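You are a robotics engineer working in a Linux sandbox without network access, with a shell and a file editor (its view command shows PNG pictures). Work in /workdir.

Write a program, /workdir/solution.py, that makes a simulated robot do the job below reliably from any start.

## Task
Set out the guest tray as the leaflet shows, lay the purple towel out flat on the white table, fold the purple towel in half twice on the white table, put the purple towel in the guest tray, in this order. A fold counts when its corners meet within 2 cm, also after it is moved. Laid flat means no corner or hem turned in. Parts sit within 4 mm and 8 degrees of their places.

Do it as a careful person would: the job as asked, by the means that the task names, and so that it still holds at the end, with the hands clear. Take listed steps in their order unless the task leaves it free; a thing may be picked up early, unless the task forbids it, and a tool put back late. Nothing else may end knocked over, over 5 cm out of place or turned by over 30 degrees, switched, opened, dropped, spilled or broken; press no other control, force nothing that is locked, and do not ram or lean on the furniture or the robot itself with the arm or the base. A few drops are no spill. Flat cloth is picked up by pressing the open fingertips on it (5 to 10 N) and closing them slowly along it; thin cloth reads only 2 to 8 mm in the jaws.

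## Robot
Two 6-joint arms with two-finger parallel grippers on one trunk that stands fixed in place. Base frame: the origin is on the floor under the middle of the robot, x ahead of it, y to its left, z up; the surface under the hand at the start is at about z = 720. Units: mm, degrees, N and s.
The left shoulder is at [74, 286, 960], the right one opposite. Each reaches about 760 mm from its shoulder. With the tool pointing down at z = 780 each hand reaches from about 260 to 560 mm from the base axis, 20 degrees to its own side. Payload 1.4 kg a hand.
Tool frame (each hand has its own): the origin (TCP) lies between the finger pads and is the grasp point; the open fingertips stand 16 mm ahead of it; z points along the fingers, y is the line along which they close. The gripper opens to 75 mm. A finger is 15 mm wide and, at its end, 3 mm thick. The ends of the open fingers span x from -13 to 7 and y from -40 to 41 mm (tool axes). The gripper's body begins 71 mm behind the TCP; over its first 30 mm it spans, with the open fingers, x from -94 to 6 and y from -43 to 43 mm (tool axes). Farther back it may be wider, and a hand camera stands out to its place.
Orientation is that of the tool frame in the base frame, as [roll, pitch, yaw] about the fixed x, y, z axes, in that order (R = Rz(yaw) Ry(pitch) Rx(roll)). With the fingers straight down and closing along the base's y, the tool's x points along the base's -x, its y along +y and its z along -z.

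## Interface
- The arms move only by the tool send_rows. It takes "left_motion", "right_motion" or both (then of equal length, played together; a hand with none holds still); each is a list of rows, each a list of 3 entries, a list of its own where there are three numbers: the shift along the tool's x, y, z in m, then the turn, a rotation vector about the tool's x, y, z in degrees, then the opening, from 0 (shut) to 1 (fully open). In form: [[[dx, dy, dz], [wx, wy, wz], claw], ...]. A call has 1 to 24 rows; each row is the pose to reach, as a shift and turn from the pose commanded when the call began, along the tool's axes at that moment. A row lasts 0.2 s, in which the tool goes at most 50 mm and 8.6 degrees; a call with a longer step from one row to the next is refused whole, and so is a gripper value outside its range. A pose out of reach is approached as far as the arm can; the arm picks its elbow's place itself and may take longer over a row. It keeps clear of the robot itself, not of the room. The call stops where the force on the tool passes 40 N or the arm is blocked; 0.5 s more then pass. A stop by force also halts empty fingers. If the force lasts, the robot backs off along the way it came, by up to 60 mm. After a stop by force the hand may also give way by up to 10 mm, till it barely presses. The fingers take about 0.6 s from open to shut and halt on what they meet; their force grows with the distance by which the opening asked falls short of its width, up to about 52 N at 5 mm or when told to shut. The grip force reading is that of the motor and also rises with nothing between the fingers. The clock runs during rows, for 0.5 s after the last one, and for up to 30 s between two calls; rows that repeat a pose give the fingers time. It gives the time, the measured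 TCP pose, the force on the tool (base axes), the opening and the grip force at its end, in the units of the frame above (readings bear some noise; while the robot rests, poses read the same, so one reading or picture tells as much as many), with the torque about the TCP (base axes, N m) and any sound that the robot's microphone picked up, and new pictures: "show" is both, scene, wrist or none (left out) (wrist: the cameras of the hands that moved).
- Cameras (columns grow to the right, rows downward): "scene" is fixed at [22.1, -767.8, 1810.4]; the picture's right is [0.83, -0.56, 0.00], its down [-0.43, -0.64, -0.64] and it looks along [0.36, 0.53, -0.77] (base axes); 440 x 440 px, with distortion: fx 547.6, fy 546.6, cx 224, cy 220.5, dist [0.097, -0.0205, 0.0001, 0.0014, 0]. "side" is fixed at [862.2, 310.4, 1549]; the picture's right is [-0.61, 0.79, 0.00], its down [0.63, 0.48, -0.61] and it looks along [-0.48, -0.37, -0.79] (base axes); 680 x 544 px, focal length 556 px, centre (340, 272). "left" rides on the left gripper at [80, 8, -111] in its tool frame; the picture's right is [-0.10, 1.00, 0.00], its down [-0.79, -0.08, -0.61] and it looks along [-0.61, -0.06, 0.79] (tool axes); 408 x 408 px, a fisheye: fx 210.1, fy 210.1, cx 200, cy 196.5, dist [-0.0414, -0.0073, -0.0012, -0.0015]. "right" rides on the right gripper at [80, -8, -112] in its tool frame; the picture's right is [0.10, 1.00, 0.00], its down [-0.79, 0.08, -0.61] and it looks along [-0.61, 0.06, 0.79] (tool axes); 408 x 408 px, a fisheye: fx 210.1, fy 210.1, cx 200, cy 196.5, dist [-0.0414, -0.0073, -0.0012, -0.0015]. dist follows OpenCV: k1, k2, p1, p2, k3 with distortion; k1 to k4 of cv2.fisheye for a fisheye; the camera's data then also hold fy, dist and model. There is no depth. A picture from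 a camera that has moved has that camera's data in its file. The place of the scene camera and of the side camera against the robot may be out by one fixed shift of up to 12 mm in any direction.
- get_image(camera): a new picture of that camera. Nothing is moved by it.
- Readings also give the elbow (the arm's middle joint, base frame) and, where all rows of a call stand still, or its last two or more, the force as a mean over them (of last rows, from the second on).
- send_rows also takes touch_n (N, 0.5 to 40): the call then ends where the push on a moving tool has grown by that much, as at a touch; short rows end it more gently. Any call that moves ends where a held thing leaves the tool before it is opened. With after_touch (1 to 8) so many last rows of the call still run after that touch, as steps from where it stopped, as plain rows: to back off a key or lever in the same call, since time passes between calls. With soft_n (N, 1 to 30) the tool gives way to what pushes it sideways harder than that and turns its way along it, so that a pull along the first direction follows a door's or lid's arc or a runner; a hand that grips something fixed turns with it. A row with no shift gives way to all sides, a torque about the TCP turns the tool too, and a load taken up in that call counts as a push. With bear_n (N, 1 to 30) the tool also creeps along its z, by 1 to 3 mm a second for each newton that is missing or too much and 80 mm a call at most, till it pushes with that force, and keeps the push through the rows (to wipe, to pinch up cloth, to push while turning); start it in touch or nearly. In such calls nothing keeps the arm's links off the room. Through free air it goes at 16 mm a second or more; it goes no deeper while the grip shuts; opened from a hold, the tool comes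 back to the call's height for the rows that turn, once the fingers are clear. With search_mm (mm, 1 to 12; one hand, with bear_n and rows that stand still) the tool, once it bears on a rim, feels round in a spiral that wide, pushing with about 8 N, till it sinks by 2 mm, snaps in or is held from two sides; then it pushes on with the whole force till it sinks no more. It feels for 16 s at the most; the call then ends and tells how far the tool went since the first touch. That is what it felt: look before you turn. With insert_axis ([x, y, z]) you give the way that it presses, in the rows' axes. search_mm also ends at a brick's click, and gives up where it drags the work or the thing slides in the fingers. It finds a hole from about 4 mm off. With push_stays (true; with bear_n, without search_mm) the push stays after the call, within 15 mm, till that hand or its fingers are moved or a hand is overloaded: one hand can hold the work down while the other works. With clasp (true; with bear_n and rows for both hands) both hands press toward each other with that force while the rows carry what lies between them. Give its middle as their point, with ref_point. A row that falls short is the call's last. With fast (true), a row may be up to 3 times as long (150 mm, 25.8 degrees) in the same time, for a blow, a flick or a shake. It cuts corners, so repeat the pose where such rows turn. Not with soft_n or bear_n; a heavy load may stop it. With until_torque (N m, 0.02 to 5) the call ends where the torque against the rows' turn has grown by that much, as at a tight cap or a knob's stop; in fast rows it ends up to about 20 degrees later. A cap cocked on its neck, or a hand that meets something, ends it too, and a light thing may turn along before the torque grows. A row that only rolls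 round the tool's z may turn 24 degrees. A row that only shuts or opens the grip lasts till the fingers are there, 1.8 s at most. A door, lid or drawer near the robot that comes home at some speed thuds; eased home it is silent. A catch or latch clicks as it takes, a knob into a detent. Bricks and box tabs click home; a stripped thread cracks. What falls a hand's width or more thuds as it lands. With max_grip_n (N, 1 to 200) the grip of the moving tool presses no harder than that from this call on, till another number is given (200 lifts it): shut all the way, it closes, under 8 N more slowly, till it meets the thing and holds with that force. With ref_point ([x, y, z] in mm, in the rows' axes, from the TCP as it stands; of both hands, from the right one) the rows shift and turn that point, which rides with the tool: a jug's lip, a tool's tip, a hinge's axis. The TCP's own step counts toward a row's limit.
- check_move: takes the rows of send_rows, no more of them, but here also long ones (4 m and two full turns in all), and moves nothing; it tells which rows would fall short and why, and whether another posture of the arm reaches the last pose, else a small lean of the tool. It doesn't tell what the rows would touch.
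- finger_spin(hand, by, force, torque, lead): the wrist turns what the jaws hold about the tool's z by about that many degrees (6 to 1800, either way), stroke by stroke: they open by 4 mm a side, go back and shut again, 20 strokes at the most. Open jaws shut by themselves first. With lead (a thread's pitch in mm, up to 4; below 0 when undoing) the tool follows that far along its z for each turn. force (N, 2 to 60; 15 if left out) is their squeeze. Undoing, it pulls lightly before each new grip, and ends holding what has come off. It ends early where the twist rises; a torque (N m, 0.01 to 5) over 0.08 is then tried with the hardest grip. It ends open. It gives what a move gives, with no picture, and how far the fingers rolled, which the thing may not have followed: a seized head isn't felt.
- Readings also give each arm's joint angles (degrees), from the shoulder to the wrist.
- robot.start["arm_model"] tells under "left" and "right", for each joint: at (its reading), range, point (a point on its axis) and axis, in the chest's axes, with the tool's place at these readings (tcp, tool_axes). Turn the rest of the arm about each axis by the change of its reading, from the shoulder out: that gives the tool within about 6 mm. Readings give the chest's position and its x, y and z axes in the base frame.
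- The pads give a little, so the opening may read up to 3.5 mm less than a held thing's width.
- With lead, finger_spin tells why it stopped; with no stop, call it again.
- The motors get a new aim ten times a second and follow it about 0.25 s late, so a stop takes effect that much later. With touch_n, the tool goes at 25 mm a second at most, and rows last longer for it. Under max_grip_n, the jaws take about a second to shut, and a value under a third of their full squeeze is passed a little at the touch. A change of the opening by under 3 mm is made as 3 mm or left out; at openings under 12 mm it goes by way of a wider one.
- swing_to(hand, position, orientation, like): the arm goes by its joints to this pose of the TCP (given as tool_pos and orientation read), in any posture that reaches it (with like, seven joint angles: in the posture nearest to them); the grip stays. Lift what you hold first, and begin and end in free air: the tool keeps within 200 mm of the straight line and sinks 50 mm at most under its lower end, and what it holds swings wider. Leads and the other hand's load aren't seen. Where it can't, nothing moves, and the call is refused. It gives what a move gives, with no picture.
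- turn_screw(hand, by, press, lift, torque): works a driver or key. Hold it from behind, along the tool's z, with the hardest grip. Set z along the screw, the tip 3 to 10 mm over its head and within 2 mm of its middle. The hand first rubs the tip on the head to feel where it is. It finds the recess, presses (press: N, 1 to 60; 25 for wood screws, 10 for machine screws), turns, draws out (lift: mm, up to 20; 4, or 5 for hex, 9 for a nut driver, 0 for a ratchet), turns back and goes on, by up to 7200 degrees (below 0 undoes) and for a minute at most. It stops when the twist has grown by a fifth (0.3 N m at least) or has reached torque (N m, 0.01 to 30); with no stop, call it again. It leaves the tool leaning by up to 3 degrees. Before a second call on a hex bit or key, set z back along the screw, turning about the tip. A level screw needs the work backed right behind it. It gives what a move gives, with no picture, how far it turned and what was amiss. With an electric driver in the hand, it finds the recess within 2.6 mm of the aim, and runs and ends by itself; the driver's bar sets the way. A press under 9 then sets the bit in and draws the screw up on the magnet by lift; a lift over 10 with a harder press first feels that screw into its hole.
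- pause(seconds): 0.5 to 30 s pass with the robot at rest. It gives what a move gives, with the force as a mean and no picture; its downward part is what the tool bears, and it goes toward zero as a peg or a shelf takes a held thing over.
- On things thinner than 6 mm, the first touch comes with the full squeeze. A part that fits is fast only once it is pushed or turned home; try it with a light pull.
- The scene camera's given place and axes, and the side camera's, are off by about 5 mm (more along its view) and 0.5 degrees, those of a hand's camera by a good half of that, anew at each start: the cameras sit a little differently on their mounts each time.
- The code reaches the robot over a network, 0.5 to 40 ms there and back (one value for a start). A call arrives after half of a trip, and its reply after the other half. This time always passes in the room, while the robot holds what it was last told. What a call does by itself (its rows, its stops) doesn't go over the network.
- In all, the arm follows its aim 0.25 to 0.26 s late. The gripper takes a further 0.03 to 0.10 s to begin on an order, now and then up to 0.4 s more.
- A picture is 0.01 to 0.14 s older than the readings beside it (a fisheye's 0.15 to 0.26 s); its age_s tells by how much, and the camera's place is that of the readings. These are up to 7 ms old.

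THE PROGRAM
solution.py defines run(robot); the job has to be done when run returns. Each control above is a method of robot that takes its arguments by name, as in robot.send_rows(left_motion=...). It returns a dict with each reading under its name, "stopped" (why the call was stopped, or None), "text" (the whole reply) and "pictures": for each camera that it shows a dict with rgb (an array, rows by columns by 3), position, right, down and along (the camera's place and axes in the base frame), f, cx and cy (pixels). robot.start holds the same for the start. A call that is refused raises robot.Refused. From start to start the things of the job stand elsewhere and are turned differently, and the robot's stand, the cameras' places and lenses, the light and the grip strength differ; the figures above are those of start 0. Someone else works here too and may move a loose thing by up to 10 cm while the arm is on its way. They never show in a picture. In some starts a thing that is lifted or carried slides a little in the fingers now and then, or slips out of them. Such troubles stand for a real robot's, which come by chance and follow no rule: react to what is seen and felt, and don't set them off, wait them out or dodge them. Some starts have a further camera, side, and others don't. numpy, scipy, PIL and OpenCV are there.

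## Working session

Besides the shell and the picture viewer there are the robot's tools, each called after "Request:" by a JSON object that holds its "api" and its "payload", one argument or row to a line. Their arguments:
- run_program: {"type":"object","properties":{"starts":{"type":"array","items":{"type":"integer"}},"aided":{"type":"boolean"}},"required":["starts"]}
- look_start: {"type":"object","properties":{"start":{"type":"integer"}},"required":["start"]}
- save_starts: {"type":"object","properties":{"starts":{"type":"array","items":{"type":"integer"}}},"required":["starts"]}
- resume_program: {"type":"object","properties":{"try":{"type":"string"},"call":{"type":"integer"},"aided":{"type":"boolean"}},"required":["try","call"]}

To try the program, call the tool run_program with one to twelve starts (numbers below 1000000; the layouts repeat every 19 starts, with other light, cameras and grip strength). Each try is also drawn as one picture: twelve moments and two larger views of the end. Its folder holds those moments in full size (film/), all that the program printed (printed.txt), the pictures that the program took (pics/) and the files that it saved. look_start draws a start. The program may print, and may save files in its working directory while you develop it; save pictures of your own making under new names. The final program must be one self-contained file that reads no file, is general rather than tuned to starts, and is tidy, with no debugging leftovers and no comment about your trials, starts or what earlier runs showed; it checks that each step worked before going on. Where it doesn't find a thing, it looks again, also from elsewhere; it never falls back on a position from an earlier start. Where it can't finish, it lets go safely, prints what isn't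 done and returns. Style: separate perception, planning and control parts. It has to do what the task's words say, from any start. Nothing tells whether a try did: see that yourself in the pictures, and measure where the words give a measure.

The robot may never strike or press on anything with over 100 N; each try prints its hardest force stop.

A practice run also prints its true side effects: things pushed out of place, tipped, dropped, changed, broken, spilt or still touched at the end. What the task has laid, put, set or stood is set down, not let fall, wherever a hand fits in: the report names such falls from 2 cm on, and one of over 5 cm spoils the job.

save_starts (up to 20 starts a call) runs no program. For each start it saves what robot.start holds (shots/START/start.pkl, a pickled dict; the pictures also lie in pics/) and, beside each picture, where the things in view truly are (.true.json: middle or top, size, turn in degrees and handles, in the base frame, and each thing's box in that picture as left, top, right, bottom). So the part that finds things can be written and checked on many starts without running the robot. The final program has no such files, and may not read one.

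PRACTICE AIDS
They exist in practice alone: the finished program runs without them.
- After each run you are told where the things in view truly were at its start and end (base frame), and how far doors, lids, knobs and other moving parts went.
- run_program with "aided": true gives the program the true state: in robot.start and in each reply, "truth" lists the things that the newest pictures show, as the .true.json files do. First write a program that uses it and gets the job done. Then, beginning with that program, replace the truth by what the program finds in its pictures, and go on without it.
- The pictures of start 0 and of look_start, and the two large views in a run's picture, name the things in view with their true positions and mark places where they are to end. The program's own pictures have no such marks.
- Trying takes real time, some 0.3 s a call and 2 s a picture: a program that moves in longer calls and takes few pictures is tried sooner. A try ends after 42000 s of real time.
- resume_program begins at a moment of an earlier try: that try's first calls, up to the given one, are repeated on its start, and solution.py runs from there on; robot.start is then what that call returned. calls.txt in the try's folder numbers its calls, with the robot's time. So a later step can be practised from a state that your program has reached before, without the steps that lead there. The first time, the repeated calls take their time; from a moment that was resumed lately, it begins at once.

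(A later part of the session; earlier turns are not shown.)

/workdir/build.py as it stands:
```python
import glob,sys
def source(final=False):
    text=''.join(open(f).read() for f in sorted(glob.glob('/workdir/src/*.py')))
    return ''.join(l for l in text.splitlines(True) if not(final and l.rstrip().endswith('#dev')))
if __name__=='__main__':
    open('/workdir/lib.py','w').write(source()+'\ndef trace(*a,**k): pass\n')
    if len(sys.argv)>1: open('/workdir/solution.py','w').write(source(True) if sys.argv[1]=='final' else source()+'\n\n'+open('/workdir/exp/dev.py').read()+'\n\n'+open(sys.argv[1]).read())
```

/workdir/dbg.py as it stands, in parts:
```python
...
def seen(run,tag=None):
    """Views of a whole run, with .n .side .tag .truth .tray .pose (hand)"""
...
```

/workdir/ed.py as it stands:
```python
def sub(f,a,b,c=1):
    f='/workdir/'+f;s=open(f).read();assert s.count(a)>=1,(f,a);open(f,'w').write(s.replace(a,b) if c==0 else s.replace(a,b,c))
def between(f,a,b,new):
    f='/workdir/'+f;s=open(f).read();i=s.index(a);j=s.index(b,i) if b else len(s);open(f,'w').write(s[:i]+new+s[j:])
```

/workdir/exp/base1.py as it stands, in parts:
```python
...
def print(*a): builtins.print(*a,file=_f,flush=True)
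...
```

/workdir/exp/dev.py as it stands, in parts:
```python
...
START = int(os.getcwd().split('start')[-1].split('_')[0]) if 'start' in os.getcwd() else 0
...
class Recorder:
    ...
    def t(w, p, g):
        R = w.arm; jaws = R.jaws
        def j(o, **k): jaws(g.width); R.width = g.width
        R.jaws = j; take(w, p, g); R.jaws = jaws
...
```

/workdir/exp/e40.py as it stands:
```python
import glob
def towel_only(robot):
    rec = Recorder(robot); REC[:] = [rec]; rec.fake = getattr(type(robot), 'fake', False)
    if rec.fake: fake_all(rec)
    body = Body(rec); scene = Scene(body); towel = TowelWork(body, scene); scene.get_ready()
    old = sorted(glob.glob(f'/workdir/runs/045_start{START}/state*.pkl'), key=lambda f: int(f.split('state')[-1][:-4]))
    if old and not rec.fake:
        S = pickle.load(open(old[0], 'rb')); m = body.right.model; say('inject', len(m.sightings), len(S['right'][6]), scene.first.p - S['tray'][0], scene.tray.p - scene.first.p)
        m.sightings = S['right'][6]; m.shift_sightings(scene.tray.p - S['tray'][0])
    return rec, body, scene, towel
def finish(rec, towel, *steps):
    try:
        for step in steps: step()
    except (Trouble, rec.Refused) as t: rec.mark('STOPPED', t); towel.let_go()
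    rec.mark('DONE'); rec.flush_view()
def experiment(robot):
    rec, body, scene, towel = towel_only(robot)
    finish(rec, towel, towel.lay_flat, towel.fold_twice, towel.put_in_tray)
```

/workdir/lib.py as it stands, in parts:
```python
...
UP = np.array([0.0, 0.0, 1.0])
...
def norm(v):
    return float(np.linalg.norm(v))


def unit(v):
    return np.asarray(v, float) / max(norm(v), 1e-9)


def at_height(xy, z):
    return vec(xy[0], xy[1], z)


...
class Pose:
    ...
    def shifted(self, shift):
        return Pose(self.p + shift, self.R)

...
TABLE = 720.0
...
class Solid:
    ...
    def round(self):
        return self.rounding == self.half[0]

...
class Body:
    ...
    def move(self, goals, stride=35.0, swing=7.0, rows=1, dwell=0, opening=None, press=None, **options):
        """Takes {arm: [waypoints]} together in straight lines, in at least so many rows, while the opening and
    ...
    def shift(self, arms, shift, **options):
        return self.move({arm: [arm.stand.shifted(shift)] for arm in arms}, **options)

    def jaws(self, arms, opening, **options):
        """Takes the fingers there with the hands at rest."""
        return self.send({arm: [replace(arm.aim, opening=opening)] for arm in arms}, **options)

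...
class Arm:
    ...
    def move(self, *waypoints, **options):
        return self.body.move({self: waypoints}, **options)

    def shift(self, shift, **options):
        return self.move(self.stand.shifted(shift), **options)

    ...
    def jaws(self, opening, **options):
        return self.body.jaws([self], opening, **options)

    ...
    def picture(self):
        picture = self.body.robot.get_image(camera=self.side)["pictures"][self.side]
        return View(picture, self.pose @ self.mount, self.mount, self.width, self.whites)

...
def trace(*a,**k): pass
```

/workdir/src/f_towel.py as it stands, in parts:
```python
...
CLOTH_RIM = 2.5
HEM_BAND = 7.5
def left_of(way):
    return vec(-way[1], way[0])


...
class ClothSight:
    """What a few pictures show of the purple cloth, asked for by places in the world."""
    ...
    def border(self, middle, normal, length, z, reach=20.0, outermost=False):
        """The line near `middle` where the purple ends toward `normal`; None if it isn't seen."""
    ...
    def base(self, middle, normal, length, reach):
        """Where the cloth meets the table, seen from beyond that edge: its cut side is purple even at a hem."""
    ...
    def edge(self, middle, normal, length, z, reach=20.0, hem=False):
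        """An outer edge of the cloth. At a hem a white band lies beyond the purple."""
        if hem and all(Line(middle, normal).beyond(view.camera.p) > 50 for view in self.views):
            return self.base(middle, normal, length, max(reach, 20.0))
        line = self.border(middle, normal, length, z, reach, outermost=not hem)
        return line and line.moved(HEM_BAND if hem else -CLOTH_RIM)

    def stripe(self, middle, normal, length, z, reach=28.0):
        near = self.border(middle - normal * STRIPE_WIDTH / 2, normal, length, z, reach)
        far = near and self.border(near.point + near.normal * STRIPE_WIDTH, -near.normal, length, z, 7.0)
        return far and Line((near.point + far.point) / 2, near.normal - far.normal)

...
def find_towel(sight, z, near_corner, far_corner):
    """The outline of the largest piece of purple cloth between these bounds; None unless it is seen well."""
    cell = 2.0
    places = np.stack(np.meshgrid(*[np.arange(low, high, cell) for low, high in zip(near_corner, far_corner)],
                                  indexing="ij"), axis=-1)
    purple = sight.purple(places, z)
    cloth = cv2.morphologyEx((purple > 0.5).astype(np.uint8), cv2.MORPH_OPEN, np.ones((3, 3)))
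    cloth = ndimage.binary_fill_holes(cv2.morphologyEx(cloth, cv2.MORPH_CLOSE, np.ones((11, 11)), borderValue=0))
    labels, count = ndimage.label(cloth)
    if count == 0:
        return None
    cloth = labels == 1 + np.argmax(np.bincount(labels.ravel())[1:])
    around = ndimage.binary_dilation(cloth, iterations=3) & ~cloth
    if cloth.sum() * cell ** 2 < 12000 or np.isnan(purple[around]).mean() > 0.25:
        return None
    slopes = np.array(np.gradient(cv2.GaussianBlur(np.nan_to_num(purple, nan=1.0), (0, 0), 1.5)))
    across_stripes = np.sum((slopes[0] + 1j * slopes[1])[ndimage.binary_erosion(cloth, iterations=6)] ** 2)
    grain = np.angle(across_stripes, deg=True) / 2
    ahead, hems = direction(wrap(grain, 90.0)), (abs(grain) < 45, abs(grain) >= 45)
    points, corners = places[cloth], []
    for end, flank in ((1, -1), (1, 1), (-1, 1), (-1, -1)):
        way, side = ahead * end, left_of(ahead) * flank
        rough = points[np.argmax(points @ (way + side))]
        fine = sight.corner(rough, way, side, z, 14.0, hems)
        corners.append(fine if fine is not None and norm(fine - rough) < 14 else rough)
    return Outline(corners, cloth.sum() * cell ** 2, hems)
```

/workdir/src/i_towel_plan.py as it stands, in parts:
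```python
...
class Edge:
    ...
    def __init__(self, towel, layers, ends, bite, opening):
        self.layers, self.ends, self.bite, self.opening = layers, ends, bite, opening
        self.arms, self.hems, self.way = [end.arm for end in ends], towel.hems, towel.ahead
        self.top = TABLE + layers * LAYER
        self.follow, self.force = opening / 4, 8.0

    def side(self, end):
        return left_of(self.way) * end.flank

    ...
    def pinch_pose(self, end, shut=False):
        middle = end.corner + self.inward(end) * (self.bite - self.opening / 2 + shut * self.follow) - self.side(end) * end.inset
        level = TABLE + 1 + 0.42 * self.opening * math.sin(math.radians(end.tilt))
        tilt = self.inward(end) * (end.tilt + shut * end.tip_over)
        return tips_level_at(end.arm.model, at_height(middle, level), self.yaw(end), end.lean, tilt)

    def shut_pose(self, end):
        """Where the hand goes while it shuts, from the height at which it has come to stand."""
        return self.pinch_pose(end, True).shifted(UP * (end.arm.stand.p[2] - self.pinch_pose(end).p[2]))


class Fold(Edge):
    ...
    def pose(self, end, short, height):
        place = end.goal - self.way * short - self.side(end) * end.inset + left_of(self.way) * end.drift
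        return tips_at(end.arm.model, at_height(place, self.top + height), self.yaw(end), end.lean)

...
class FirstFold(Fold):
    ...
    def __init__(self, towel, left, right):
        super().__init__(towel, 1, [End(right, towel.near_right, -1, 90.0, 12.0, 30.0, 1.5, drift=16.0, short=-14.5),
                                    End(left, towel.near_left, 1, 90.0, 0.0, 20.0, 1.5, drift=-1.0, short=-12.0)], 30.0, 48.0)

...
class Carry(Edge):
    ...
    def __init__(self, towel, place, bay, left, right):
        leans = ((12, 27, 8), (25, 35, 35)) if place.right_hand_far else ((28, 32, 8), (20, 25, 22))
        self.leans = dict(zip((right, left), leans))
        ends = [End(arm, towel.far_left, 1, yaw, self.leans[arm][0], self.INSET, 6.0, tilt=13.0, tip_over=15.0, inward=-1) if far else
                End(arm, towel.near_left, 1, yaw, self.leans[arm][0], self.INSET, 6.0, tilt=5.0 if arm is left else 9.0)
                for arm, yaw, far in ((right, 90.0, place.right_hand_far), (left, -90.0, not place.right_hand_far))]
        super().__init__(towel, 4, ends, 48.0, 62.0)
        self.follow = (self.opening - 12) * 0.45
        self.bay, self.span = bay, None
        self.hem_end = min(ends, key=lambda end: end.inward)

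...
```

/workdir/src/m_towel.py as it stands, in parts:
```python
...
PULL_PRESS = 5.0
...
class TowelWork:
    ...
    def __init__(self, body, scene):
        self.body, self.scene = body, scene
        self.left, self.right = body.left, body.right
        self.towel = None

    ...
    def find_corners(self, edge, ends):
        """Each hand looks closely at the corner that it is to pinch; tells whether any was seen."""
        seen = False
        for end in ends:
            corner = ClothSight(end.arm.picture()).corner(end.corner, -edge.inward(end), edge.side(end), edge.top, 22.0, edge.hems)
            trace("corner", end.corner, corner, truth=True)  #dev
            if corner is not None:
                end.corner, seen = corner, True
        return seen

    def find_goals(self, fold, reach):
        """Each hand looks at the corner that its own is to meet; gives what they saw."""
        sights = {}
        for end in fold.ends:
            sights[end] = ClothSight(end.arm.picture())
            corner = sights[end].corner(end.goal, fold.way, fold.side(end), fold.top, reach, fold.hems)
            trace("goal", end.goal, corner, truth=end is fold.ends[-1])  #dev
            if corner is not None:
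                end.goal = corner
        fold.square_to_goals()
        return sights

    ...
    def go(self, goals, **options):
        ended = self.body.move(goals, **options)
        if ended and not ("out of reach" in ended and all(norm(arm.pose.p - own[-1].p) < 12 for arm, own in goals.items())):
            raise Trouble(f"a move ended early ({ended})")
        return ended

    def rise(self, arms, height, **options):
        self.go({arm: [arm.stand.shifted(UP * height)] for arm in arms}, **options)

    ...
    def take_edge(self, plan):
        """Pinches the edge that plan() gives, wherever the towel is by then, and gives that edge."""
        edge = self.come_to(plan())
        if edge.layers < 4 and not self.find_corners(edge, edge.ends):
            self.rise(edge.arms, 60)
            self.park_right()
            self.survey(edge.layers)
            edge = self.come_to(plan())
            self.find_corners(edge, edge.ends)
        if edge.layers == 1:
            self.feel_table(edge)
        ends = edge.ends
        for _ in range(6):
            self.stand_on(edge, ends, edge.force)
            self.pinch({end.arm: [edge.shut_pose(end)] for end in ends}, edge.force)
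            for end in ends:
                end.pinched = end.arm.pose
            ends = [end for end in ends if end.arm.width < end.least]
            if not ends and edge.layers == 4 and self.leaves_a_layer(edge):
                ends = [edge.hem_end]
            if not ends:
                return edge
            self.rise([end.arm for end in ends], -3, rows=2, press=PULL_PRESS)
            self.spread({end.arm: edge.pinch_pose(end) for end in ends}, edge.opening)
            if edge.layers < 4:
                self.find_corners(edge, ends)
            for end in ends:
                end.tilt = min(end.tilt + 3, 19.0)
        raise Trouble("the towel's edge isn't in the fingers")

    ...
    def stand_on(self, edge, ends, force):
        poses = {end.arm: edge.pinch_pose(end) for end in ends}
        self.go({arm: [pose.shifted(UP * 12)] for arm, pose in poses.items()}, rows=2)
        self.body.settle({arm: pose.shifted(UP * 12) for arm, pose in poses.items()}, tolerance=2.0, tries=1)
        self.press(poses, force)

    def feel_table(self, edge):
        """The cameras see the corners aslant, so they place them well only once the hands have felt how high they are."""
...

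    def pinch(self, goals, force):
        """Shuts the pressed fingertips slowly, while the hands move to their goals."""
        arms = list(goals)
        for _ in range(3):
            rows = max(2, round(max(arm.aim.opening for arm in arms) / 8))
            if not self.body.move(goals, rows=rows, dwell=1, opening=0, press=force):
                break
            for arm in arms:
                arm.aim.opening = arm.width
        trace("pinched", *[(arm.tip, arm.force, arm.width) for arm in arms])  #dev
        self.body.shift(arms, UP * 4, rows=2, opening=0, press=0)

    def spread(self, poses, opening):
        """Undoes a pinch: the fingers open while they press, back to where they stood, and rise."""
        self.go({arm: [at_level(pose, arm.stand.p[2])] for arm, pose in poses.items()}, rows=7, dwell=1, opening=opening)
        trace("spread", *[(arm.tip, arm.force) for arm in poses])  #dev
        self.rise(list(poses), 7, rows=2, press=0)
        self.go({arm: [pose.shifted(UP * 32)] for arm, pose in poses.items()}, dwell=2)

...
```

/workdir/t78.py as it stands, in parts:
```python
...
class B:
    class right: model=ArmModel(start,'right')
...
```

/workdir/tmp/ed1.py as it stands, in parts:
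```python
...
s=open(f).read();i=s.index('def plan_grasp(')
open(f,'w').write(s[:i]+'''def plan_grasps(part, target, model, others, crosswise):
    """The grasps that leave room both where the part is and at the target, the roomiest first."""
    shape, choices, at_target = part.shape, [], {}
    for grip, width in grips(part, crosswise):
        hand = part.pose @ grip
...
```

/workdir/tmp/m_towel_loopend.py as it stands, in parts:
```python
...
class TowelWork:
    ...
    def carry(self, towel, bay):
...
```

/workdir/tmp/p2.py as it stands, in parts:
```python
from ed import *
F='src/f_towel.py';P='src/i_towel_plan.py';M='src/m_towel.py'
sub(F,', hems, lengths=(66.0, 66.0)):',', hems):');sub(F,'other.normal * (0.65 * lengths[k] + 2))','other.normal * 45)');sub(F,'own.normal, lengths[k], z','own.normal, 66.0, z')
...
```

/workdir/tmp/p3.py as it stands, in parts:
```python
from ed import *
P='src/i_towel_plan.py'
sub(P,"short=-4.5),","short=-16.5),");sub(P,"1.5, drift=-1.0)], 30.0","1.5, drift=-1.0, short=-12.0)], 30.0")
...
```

View /workdir/tmp/a.png

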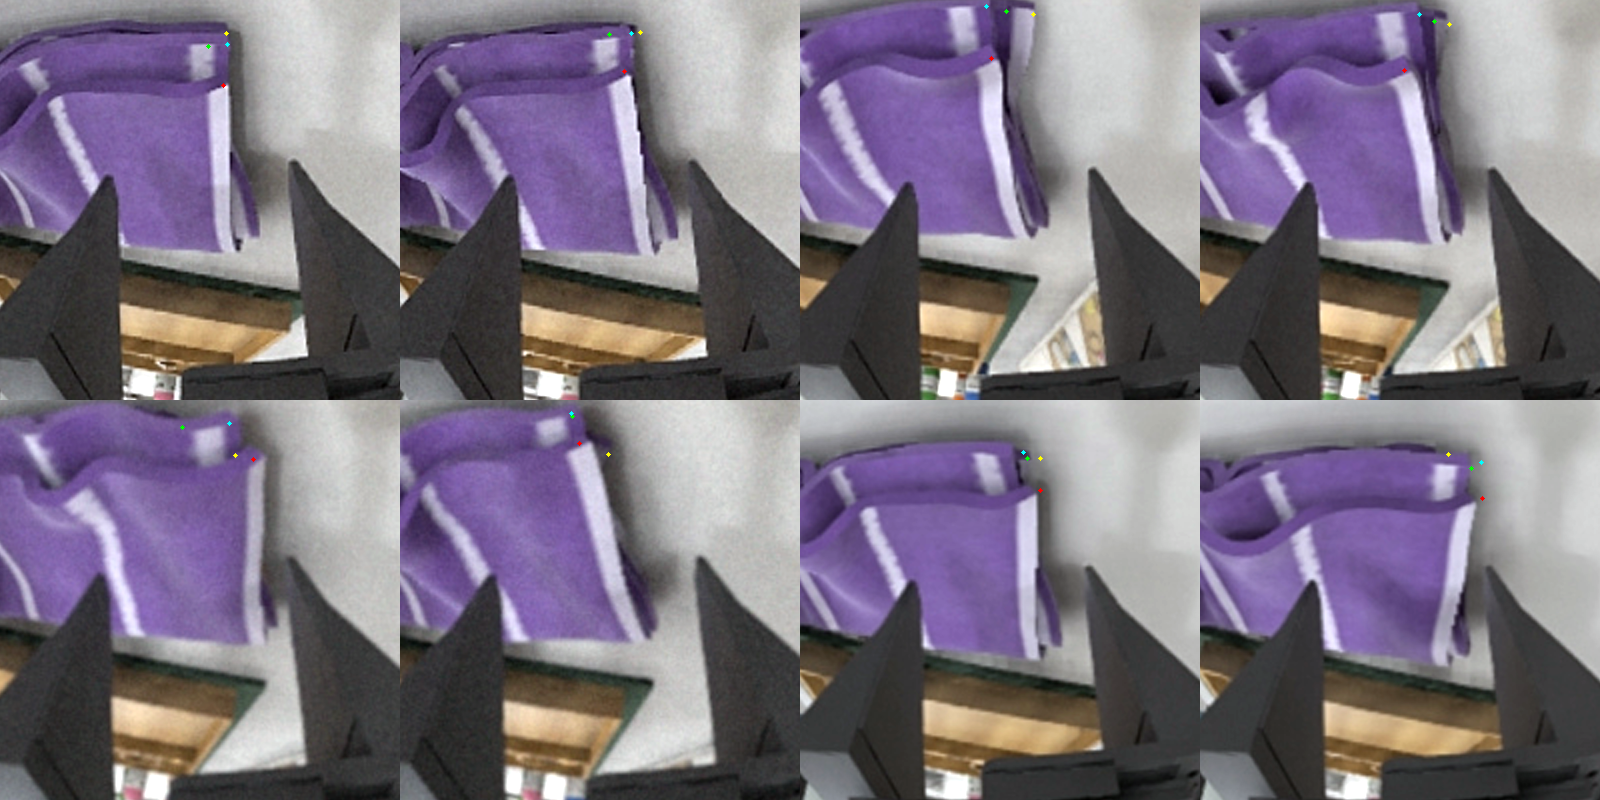

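```bash
cd /workdir && python - <<'E'
from ed import *
F='src/f_towel.py';P='src/i_towel_plan.py';M='src/m_towel.py'
sub(F,'''    def stripe(self, middle''','''    def hems_beyond(self, middle, normal, z):
        """How far the outermost of several hems lies beyond `middle`, seen from over them; None if none is seen."""
        top, lower = self.border(middle, normal, 45.0, z, 28.0), self.base(middle, normal, 45.0, 36.0)
        return top and max(HEM_BAND - top.beyond(middle), -lower.beyond(middle) - CLOTH_RIM if lower else -np.inf)

    def stripe(self, middle''')
sub(M,'''    def find_goals(self''','''    def find_hems(self, carry):
        end = carry.hem_end
        middle = end.corner - carry.side(end) * end.inset
        beyond = ClothSight(end.arm.picture()).hems_beyond(middle, carry.way, carry.top)
        trace("hems", end.corner, beyond and round(beyond, 1), truth=True)  #dev
        end.corner = end.corner + carry.way * (beyond or 0.0)

    def find_goals(self''')
sub(M,'''        if edge.layers == 1:
            self.feel_table(edge)
''','''        if edge.layers == 1:
            self.feel_table(edge)
        if edge.layers == 4:
            self.find_hems(edge)
''')
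sub(M,'''            if edge.layers < 4:
                self.find_corners(edge, ends)
            for end''','''            if edge.layers < 4:
                self.find_corners(edge, ends)
            elif edge.hem_end in ends:
                self.find_hems(edge)
            for end''')
sub(M,'''            self.pinch({end.arm: [edge.shut_pose(end)] for end in ends}, edge.force)
            for end in ends:
                end.pinched = end.arm.pose
''','''            self.pinch(edge, ends)
''')
between(M,"    def pinch(self, goals, force):","    def spread(",'''    def pinch(self, edge, ends):
        """Shuts the pressed fingertips slowly along the cloth."""
        goals = {end.arm: [edge.shut_pose(end)] for end in ends}
        for _ in range(3):
            rows = max(2, round(max(arm.aim.opening for arm in goals) / edge.pace))
            if not self.body.move(goals, rows=rows, dwell=1, opening=0, press=edge.force):
                break
            for arm in goals:
                arm.aim.opening = arm.width
        trace("pinched", *[(arm.tip, arm.force, arm.width) for arm in goals])  #dev
        for end in ends:
            end.pinched = end.arm.pose.shifted(UP * 4)
        self.body.shift(list(goals), UP * 4, rows=2, opening=0, press=0)
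        for end in ends:
            end.pinched = end.arm.pose

''')
sub(M,'''        for end in ends:
            end.pinched = end.arm.pose.shifted(UP * 4)
''','')
sub(P,"self.follow, self.force = opening / 4, 8.0","self.follow, self.force, self.pace = opening / 4, 8.0, 8.0")
sub(P,"super().__init__(towel, 4, ends, 48.0, 62.0)","super().__init__(towel, 4, ends, 47.0, 60.0)")
sub(F,"fine if fine is not None and norm(fine - rough) < 14 else rough)","fine if fine is not None and norm(fine - rough) < 14 else rough + (way if hems[0] else side) * HEM_BAND * (end > 0 if hems[0] else flank < 0))") if 0 else None
E
python build.py; cat > t123.py <<'E'
from dbg import *
import sys,re
for k in (171,172,178,180):
    run=f'046_start{k}';out=open(f'runs/{run}/out.txt').read();V=seen(run)
    sv=[l for l in out.split('TOWEL STACKED')[0].split('\n') if 'survey' in l][-1];O=np.array(eval(sv.split('survey ')[1].split(' ')[0]),float);way=unit(O[0]+O[1]-O[2]-O[3])
    for m in list(re.finditer(r'#(\d+) .*TRIAL',out))[1:]:
        v=[v for v in V if v.n==int(m[1])][0];C=np.array(v.truth['purple towel']['own_corners']);s=ClothSight(v);r=[]
        for du in (-18,0,10):
            c=C[1,:2]+way*du;mid=c-left_of(way)*42;b=s.hems_beyond(mid,way,TABLE+18);t=s.border(mid,way,45.,TABLE+18,28.);l=s.base(mid,way,45.,36.)
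            r.append((b and round(b+du),t and round(du+7.5-t.beyond(mid)),l and round(du-2.5-l.beyond(mid))))
        print(k,((C[:,:2]-C[1,:2])@way).round(),r)
E
python t123.py
```

```text
171 [ 1.  0. -6.  2.] [(0, 0, -12), (0, 0, -12), (0, 0, -12)]
171 [ -3.   0. -10.  -1.] [(-1, -1, -15), (-1, -1, -15), (-1, -1, -15)]
171 [-10.   0.  -7.  -1.] [(-7, -7, None), (-6, -6, None), (-6, -6, None)]
172 [-11.   0.  -8. -13.] [(-13, -13, -13), (-13, -13, -13), (None, None, -13)]
172 [-11.   0.  -4.  -8.] [(-7, -8, -7), (-7, -8, -7), (-7, -8, -7)]
172 [-7.  0. -3. -4.] [(-5, -7, -5), (-5, -7, -5), (-5, -7, -5)]
178 [  9.   0. -15.   2.] [(11, 11, 1), (11, 11, 1), (11, 11, 1)]
178 [-4.  0. -9. -6.] [(0, 0, -15), (0, 0, -15), (0, 0, -15)]
178 [-7.  0. -9. -7.] [(0, 0, -17), (0, 0, -17), (0, 0, -17)]
180 [ 1.  0. -4. -4.] [(-3, -3, -14), (-3, -3, -14), (-3, -3, -14)]
180 [14.  0.  9. 13.] [(8, 8, 0), (8, 8, 0), (8, 8, 0)]
180 [7. 0. 4. 7.] [(6, 6, -4), (6, 6, -4), (6, 6, -4)]
```

```bash
cd /workdir && python - <<'E'
from ed import *
sub('src/f_towel.py',"self.border(middle, normal, 45.0, z, 28.0), self.base(middle, normal, 45.0, 36.0)","self.border(middle, normal, 45.0, z, 35.0), self.base(middle, normal, 45.0, 36.0)")
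sub('src/i_towel_plan.py',"drift=16.0","drift=18.0")
s=open('exp/e40.py').read().split('def experiment')[0]
open('exp/e41.py','w').write(s+'''
# bite, opening, tilt, follow, pace, inset
VAR = {'slow': (44, 62, 8, 22, 3.2, 26), 'strip': (51, 41, 5, 12, 4, 26), 'big': (54, 68, 6, 24, 5.5, 26), 'flat': (47, 58, 4, 20, 5, 26), 'inset': (47, 61, 7, 21, 5, 38)}
def experiment(robot):
    rec, body, scene, towel = towel_only(robot); come = towel.come_to; names = list(VAR); names = names[START % 5:] + names[:START % 5]
    def setup(edge, name):
        edge.bite, edge.opening, tilt, edge.follow, edge.pace, inset = VAR[name]
        for e in edge.ends: e.tilt = tilt; e.short = edge.bite - (5 if e.flank < 0 else 6)
        edge.ends[0].inset = inset
    def come_to(edge):
        if edge.layers != 2: return come(edge)
        setup(edge, names[0]); come(edge)
        for k, name in enumerate(names[:4]):
            towel.find_corners(edge, edge.ends); trace('TRIAL', name, truth=True)
            towel.stand_on(edge, edge.ends, edge.force); towel.pinch(edge, edge.ends)
            towel.go({e.arm: [e.pinched.shifted(at_height(edge.way * 8, 48))] for e in edge.ends}, stride=20, dwell=2); towel.right.picture(); trace('LIFTED', truth=True)
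            towel.go({e.arm: [e.pinched] for e in edge.ends}, stride=20, dwell=1)
            towel.rise(edge.arms, -3, rows=2, press=PULL_PRESS); towel.spread({e.arm: edge.pinch_pose(e) for e in edge.ends}, edge.opening)
            setup(edge, names[k + 1]); body.jaws(edge.arms, edge.opening)
        trace('FINAL', names[4]); return edge
    towel.come_to = come_to
    finish(rec, towel, towel.lay_flat, towel.fold_twice, towel.put_in_tray)
''')
E
python build.py exp/e41.py && NOPARTS=1 python dry.py 0 3 | grep -E "=====|CRASH|TROUBLE|STOPPED|DONE" | cut -c1-400
```

```text
===== 0
#241 t=310 w=49 DONE
===== 3
#242 t=317 w=51 DONE
```

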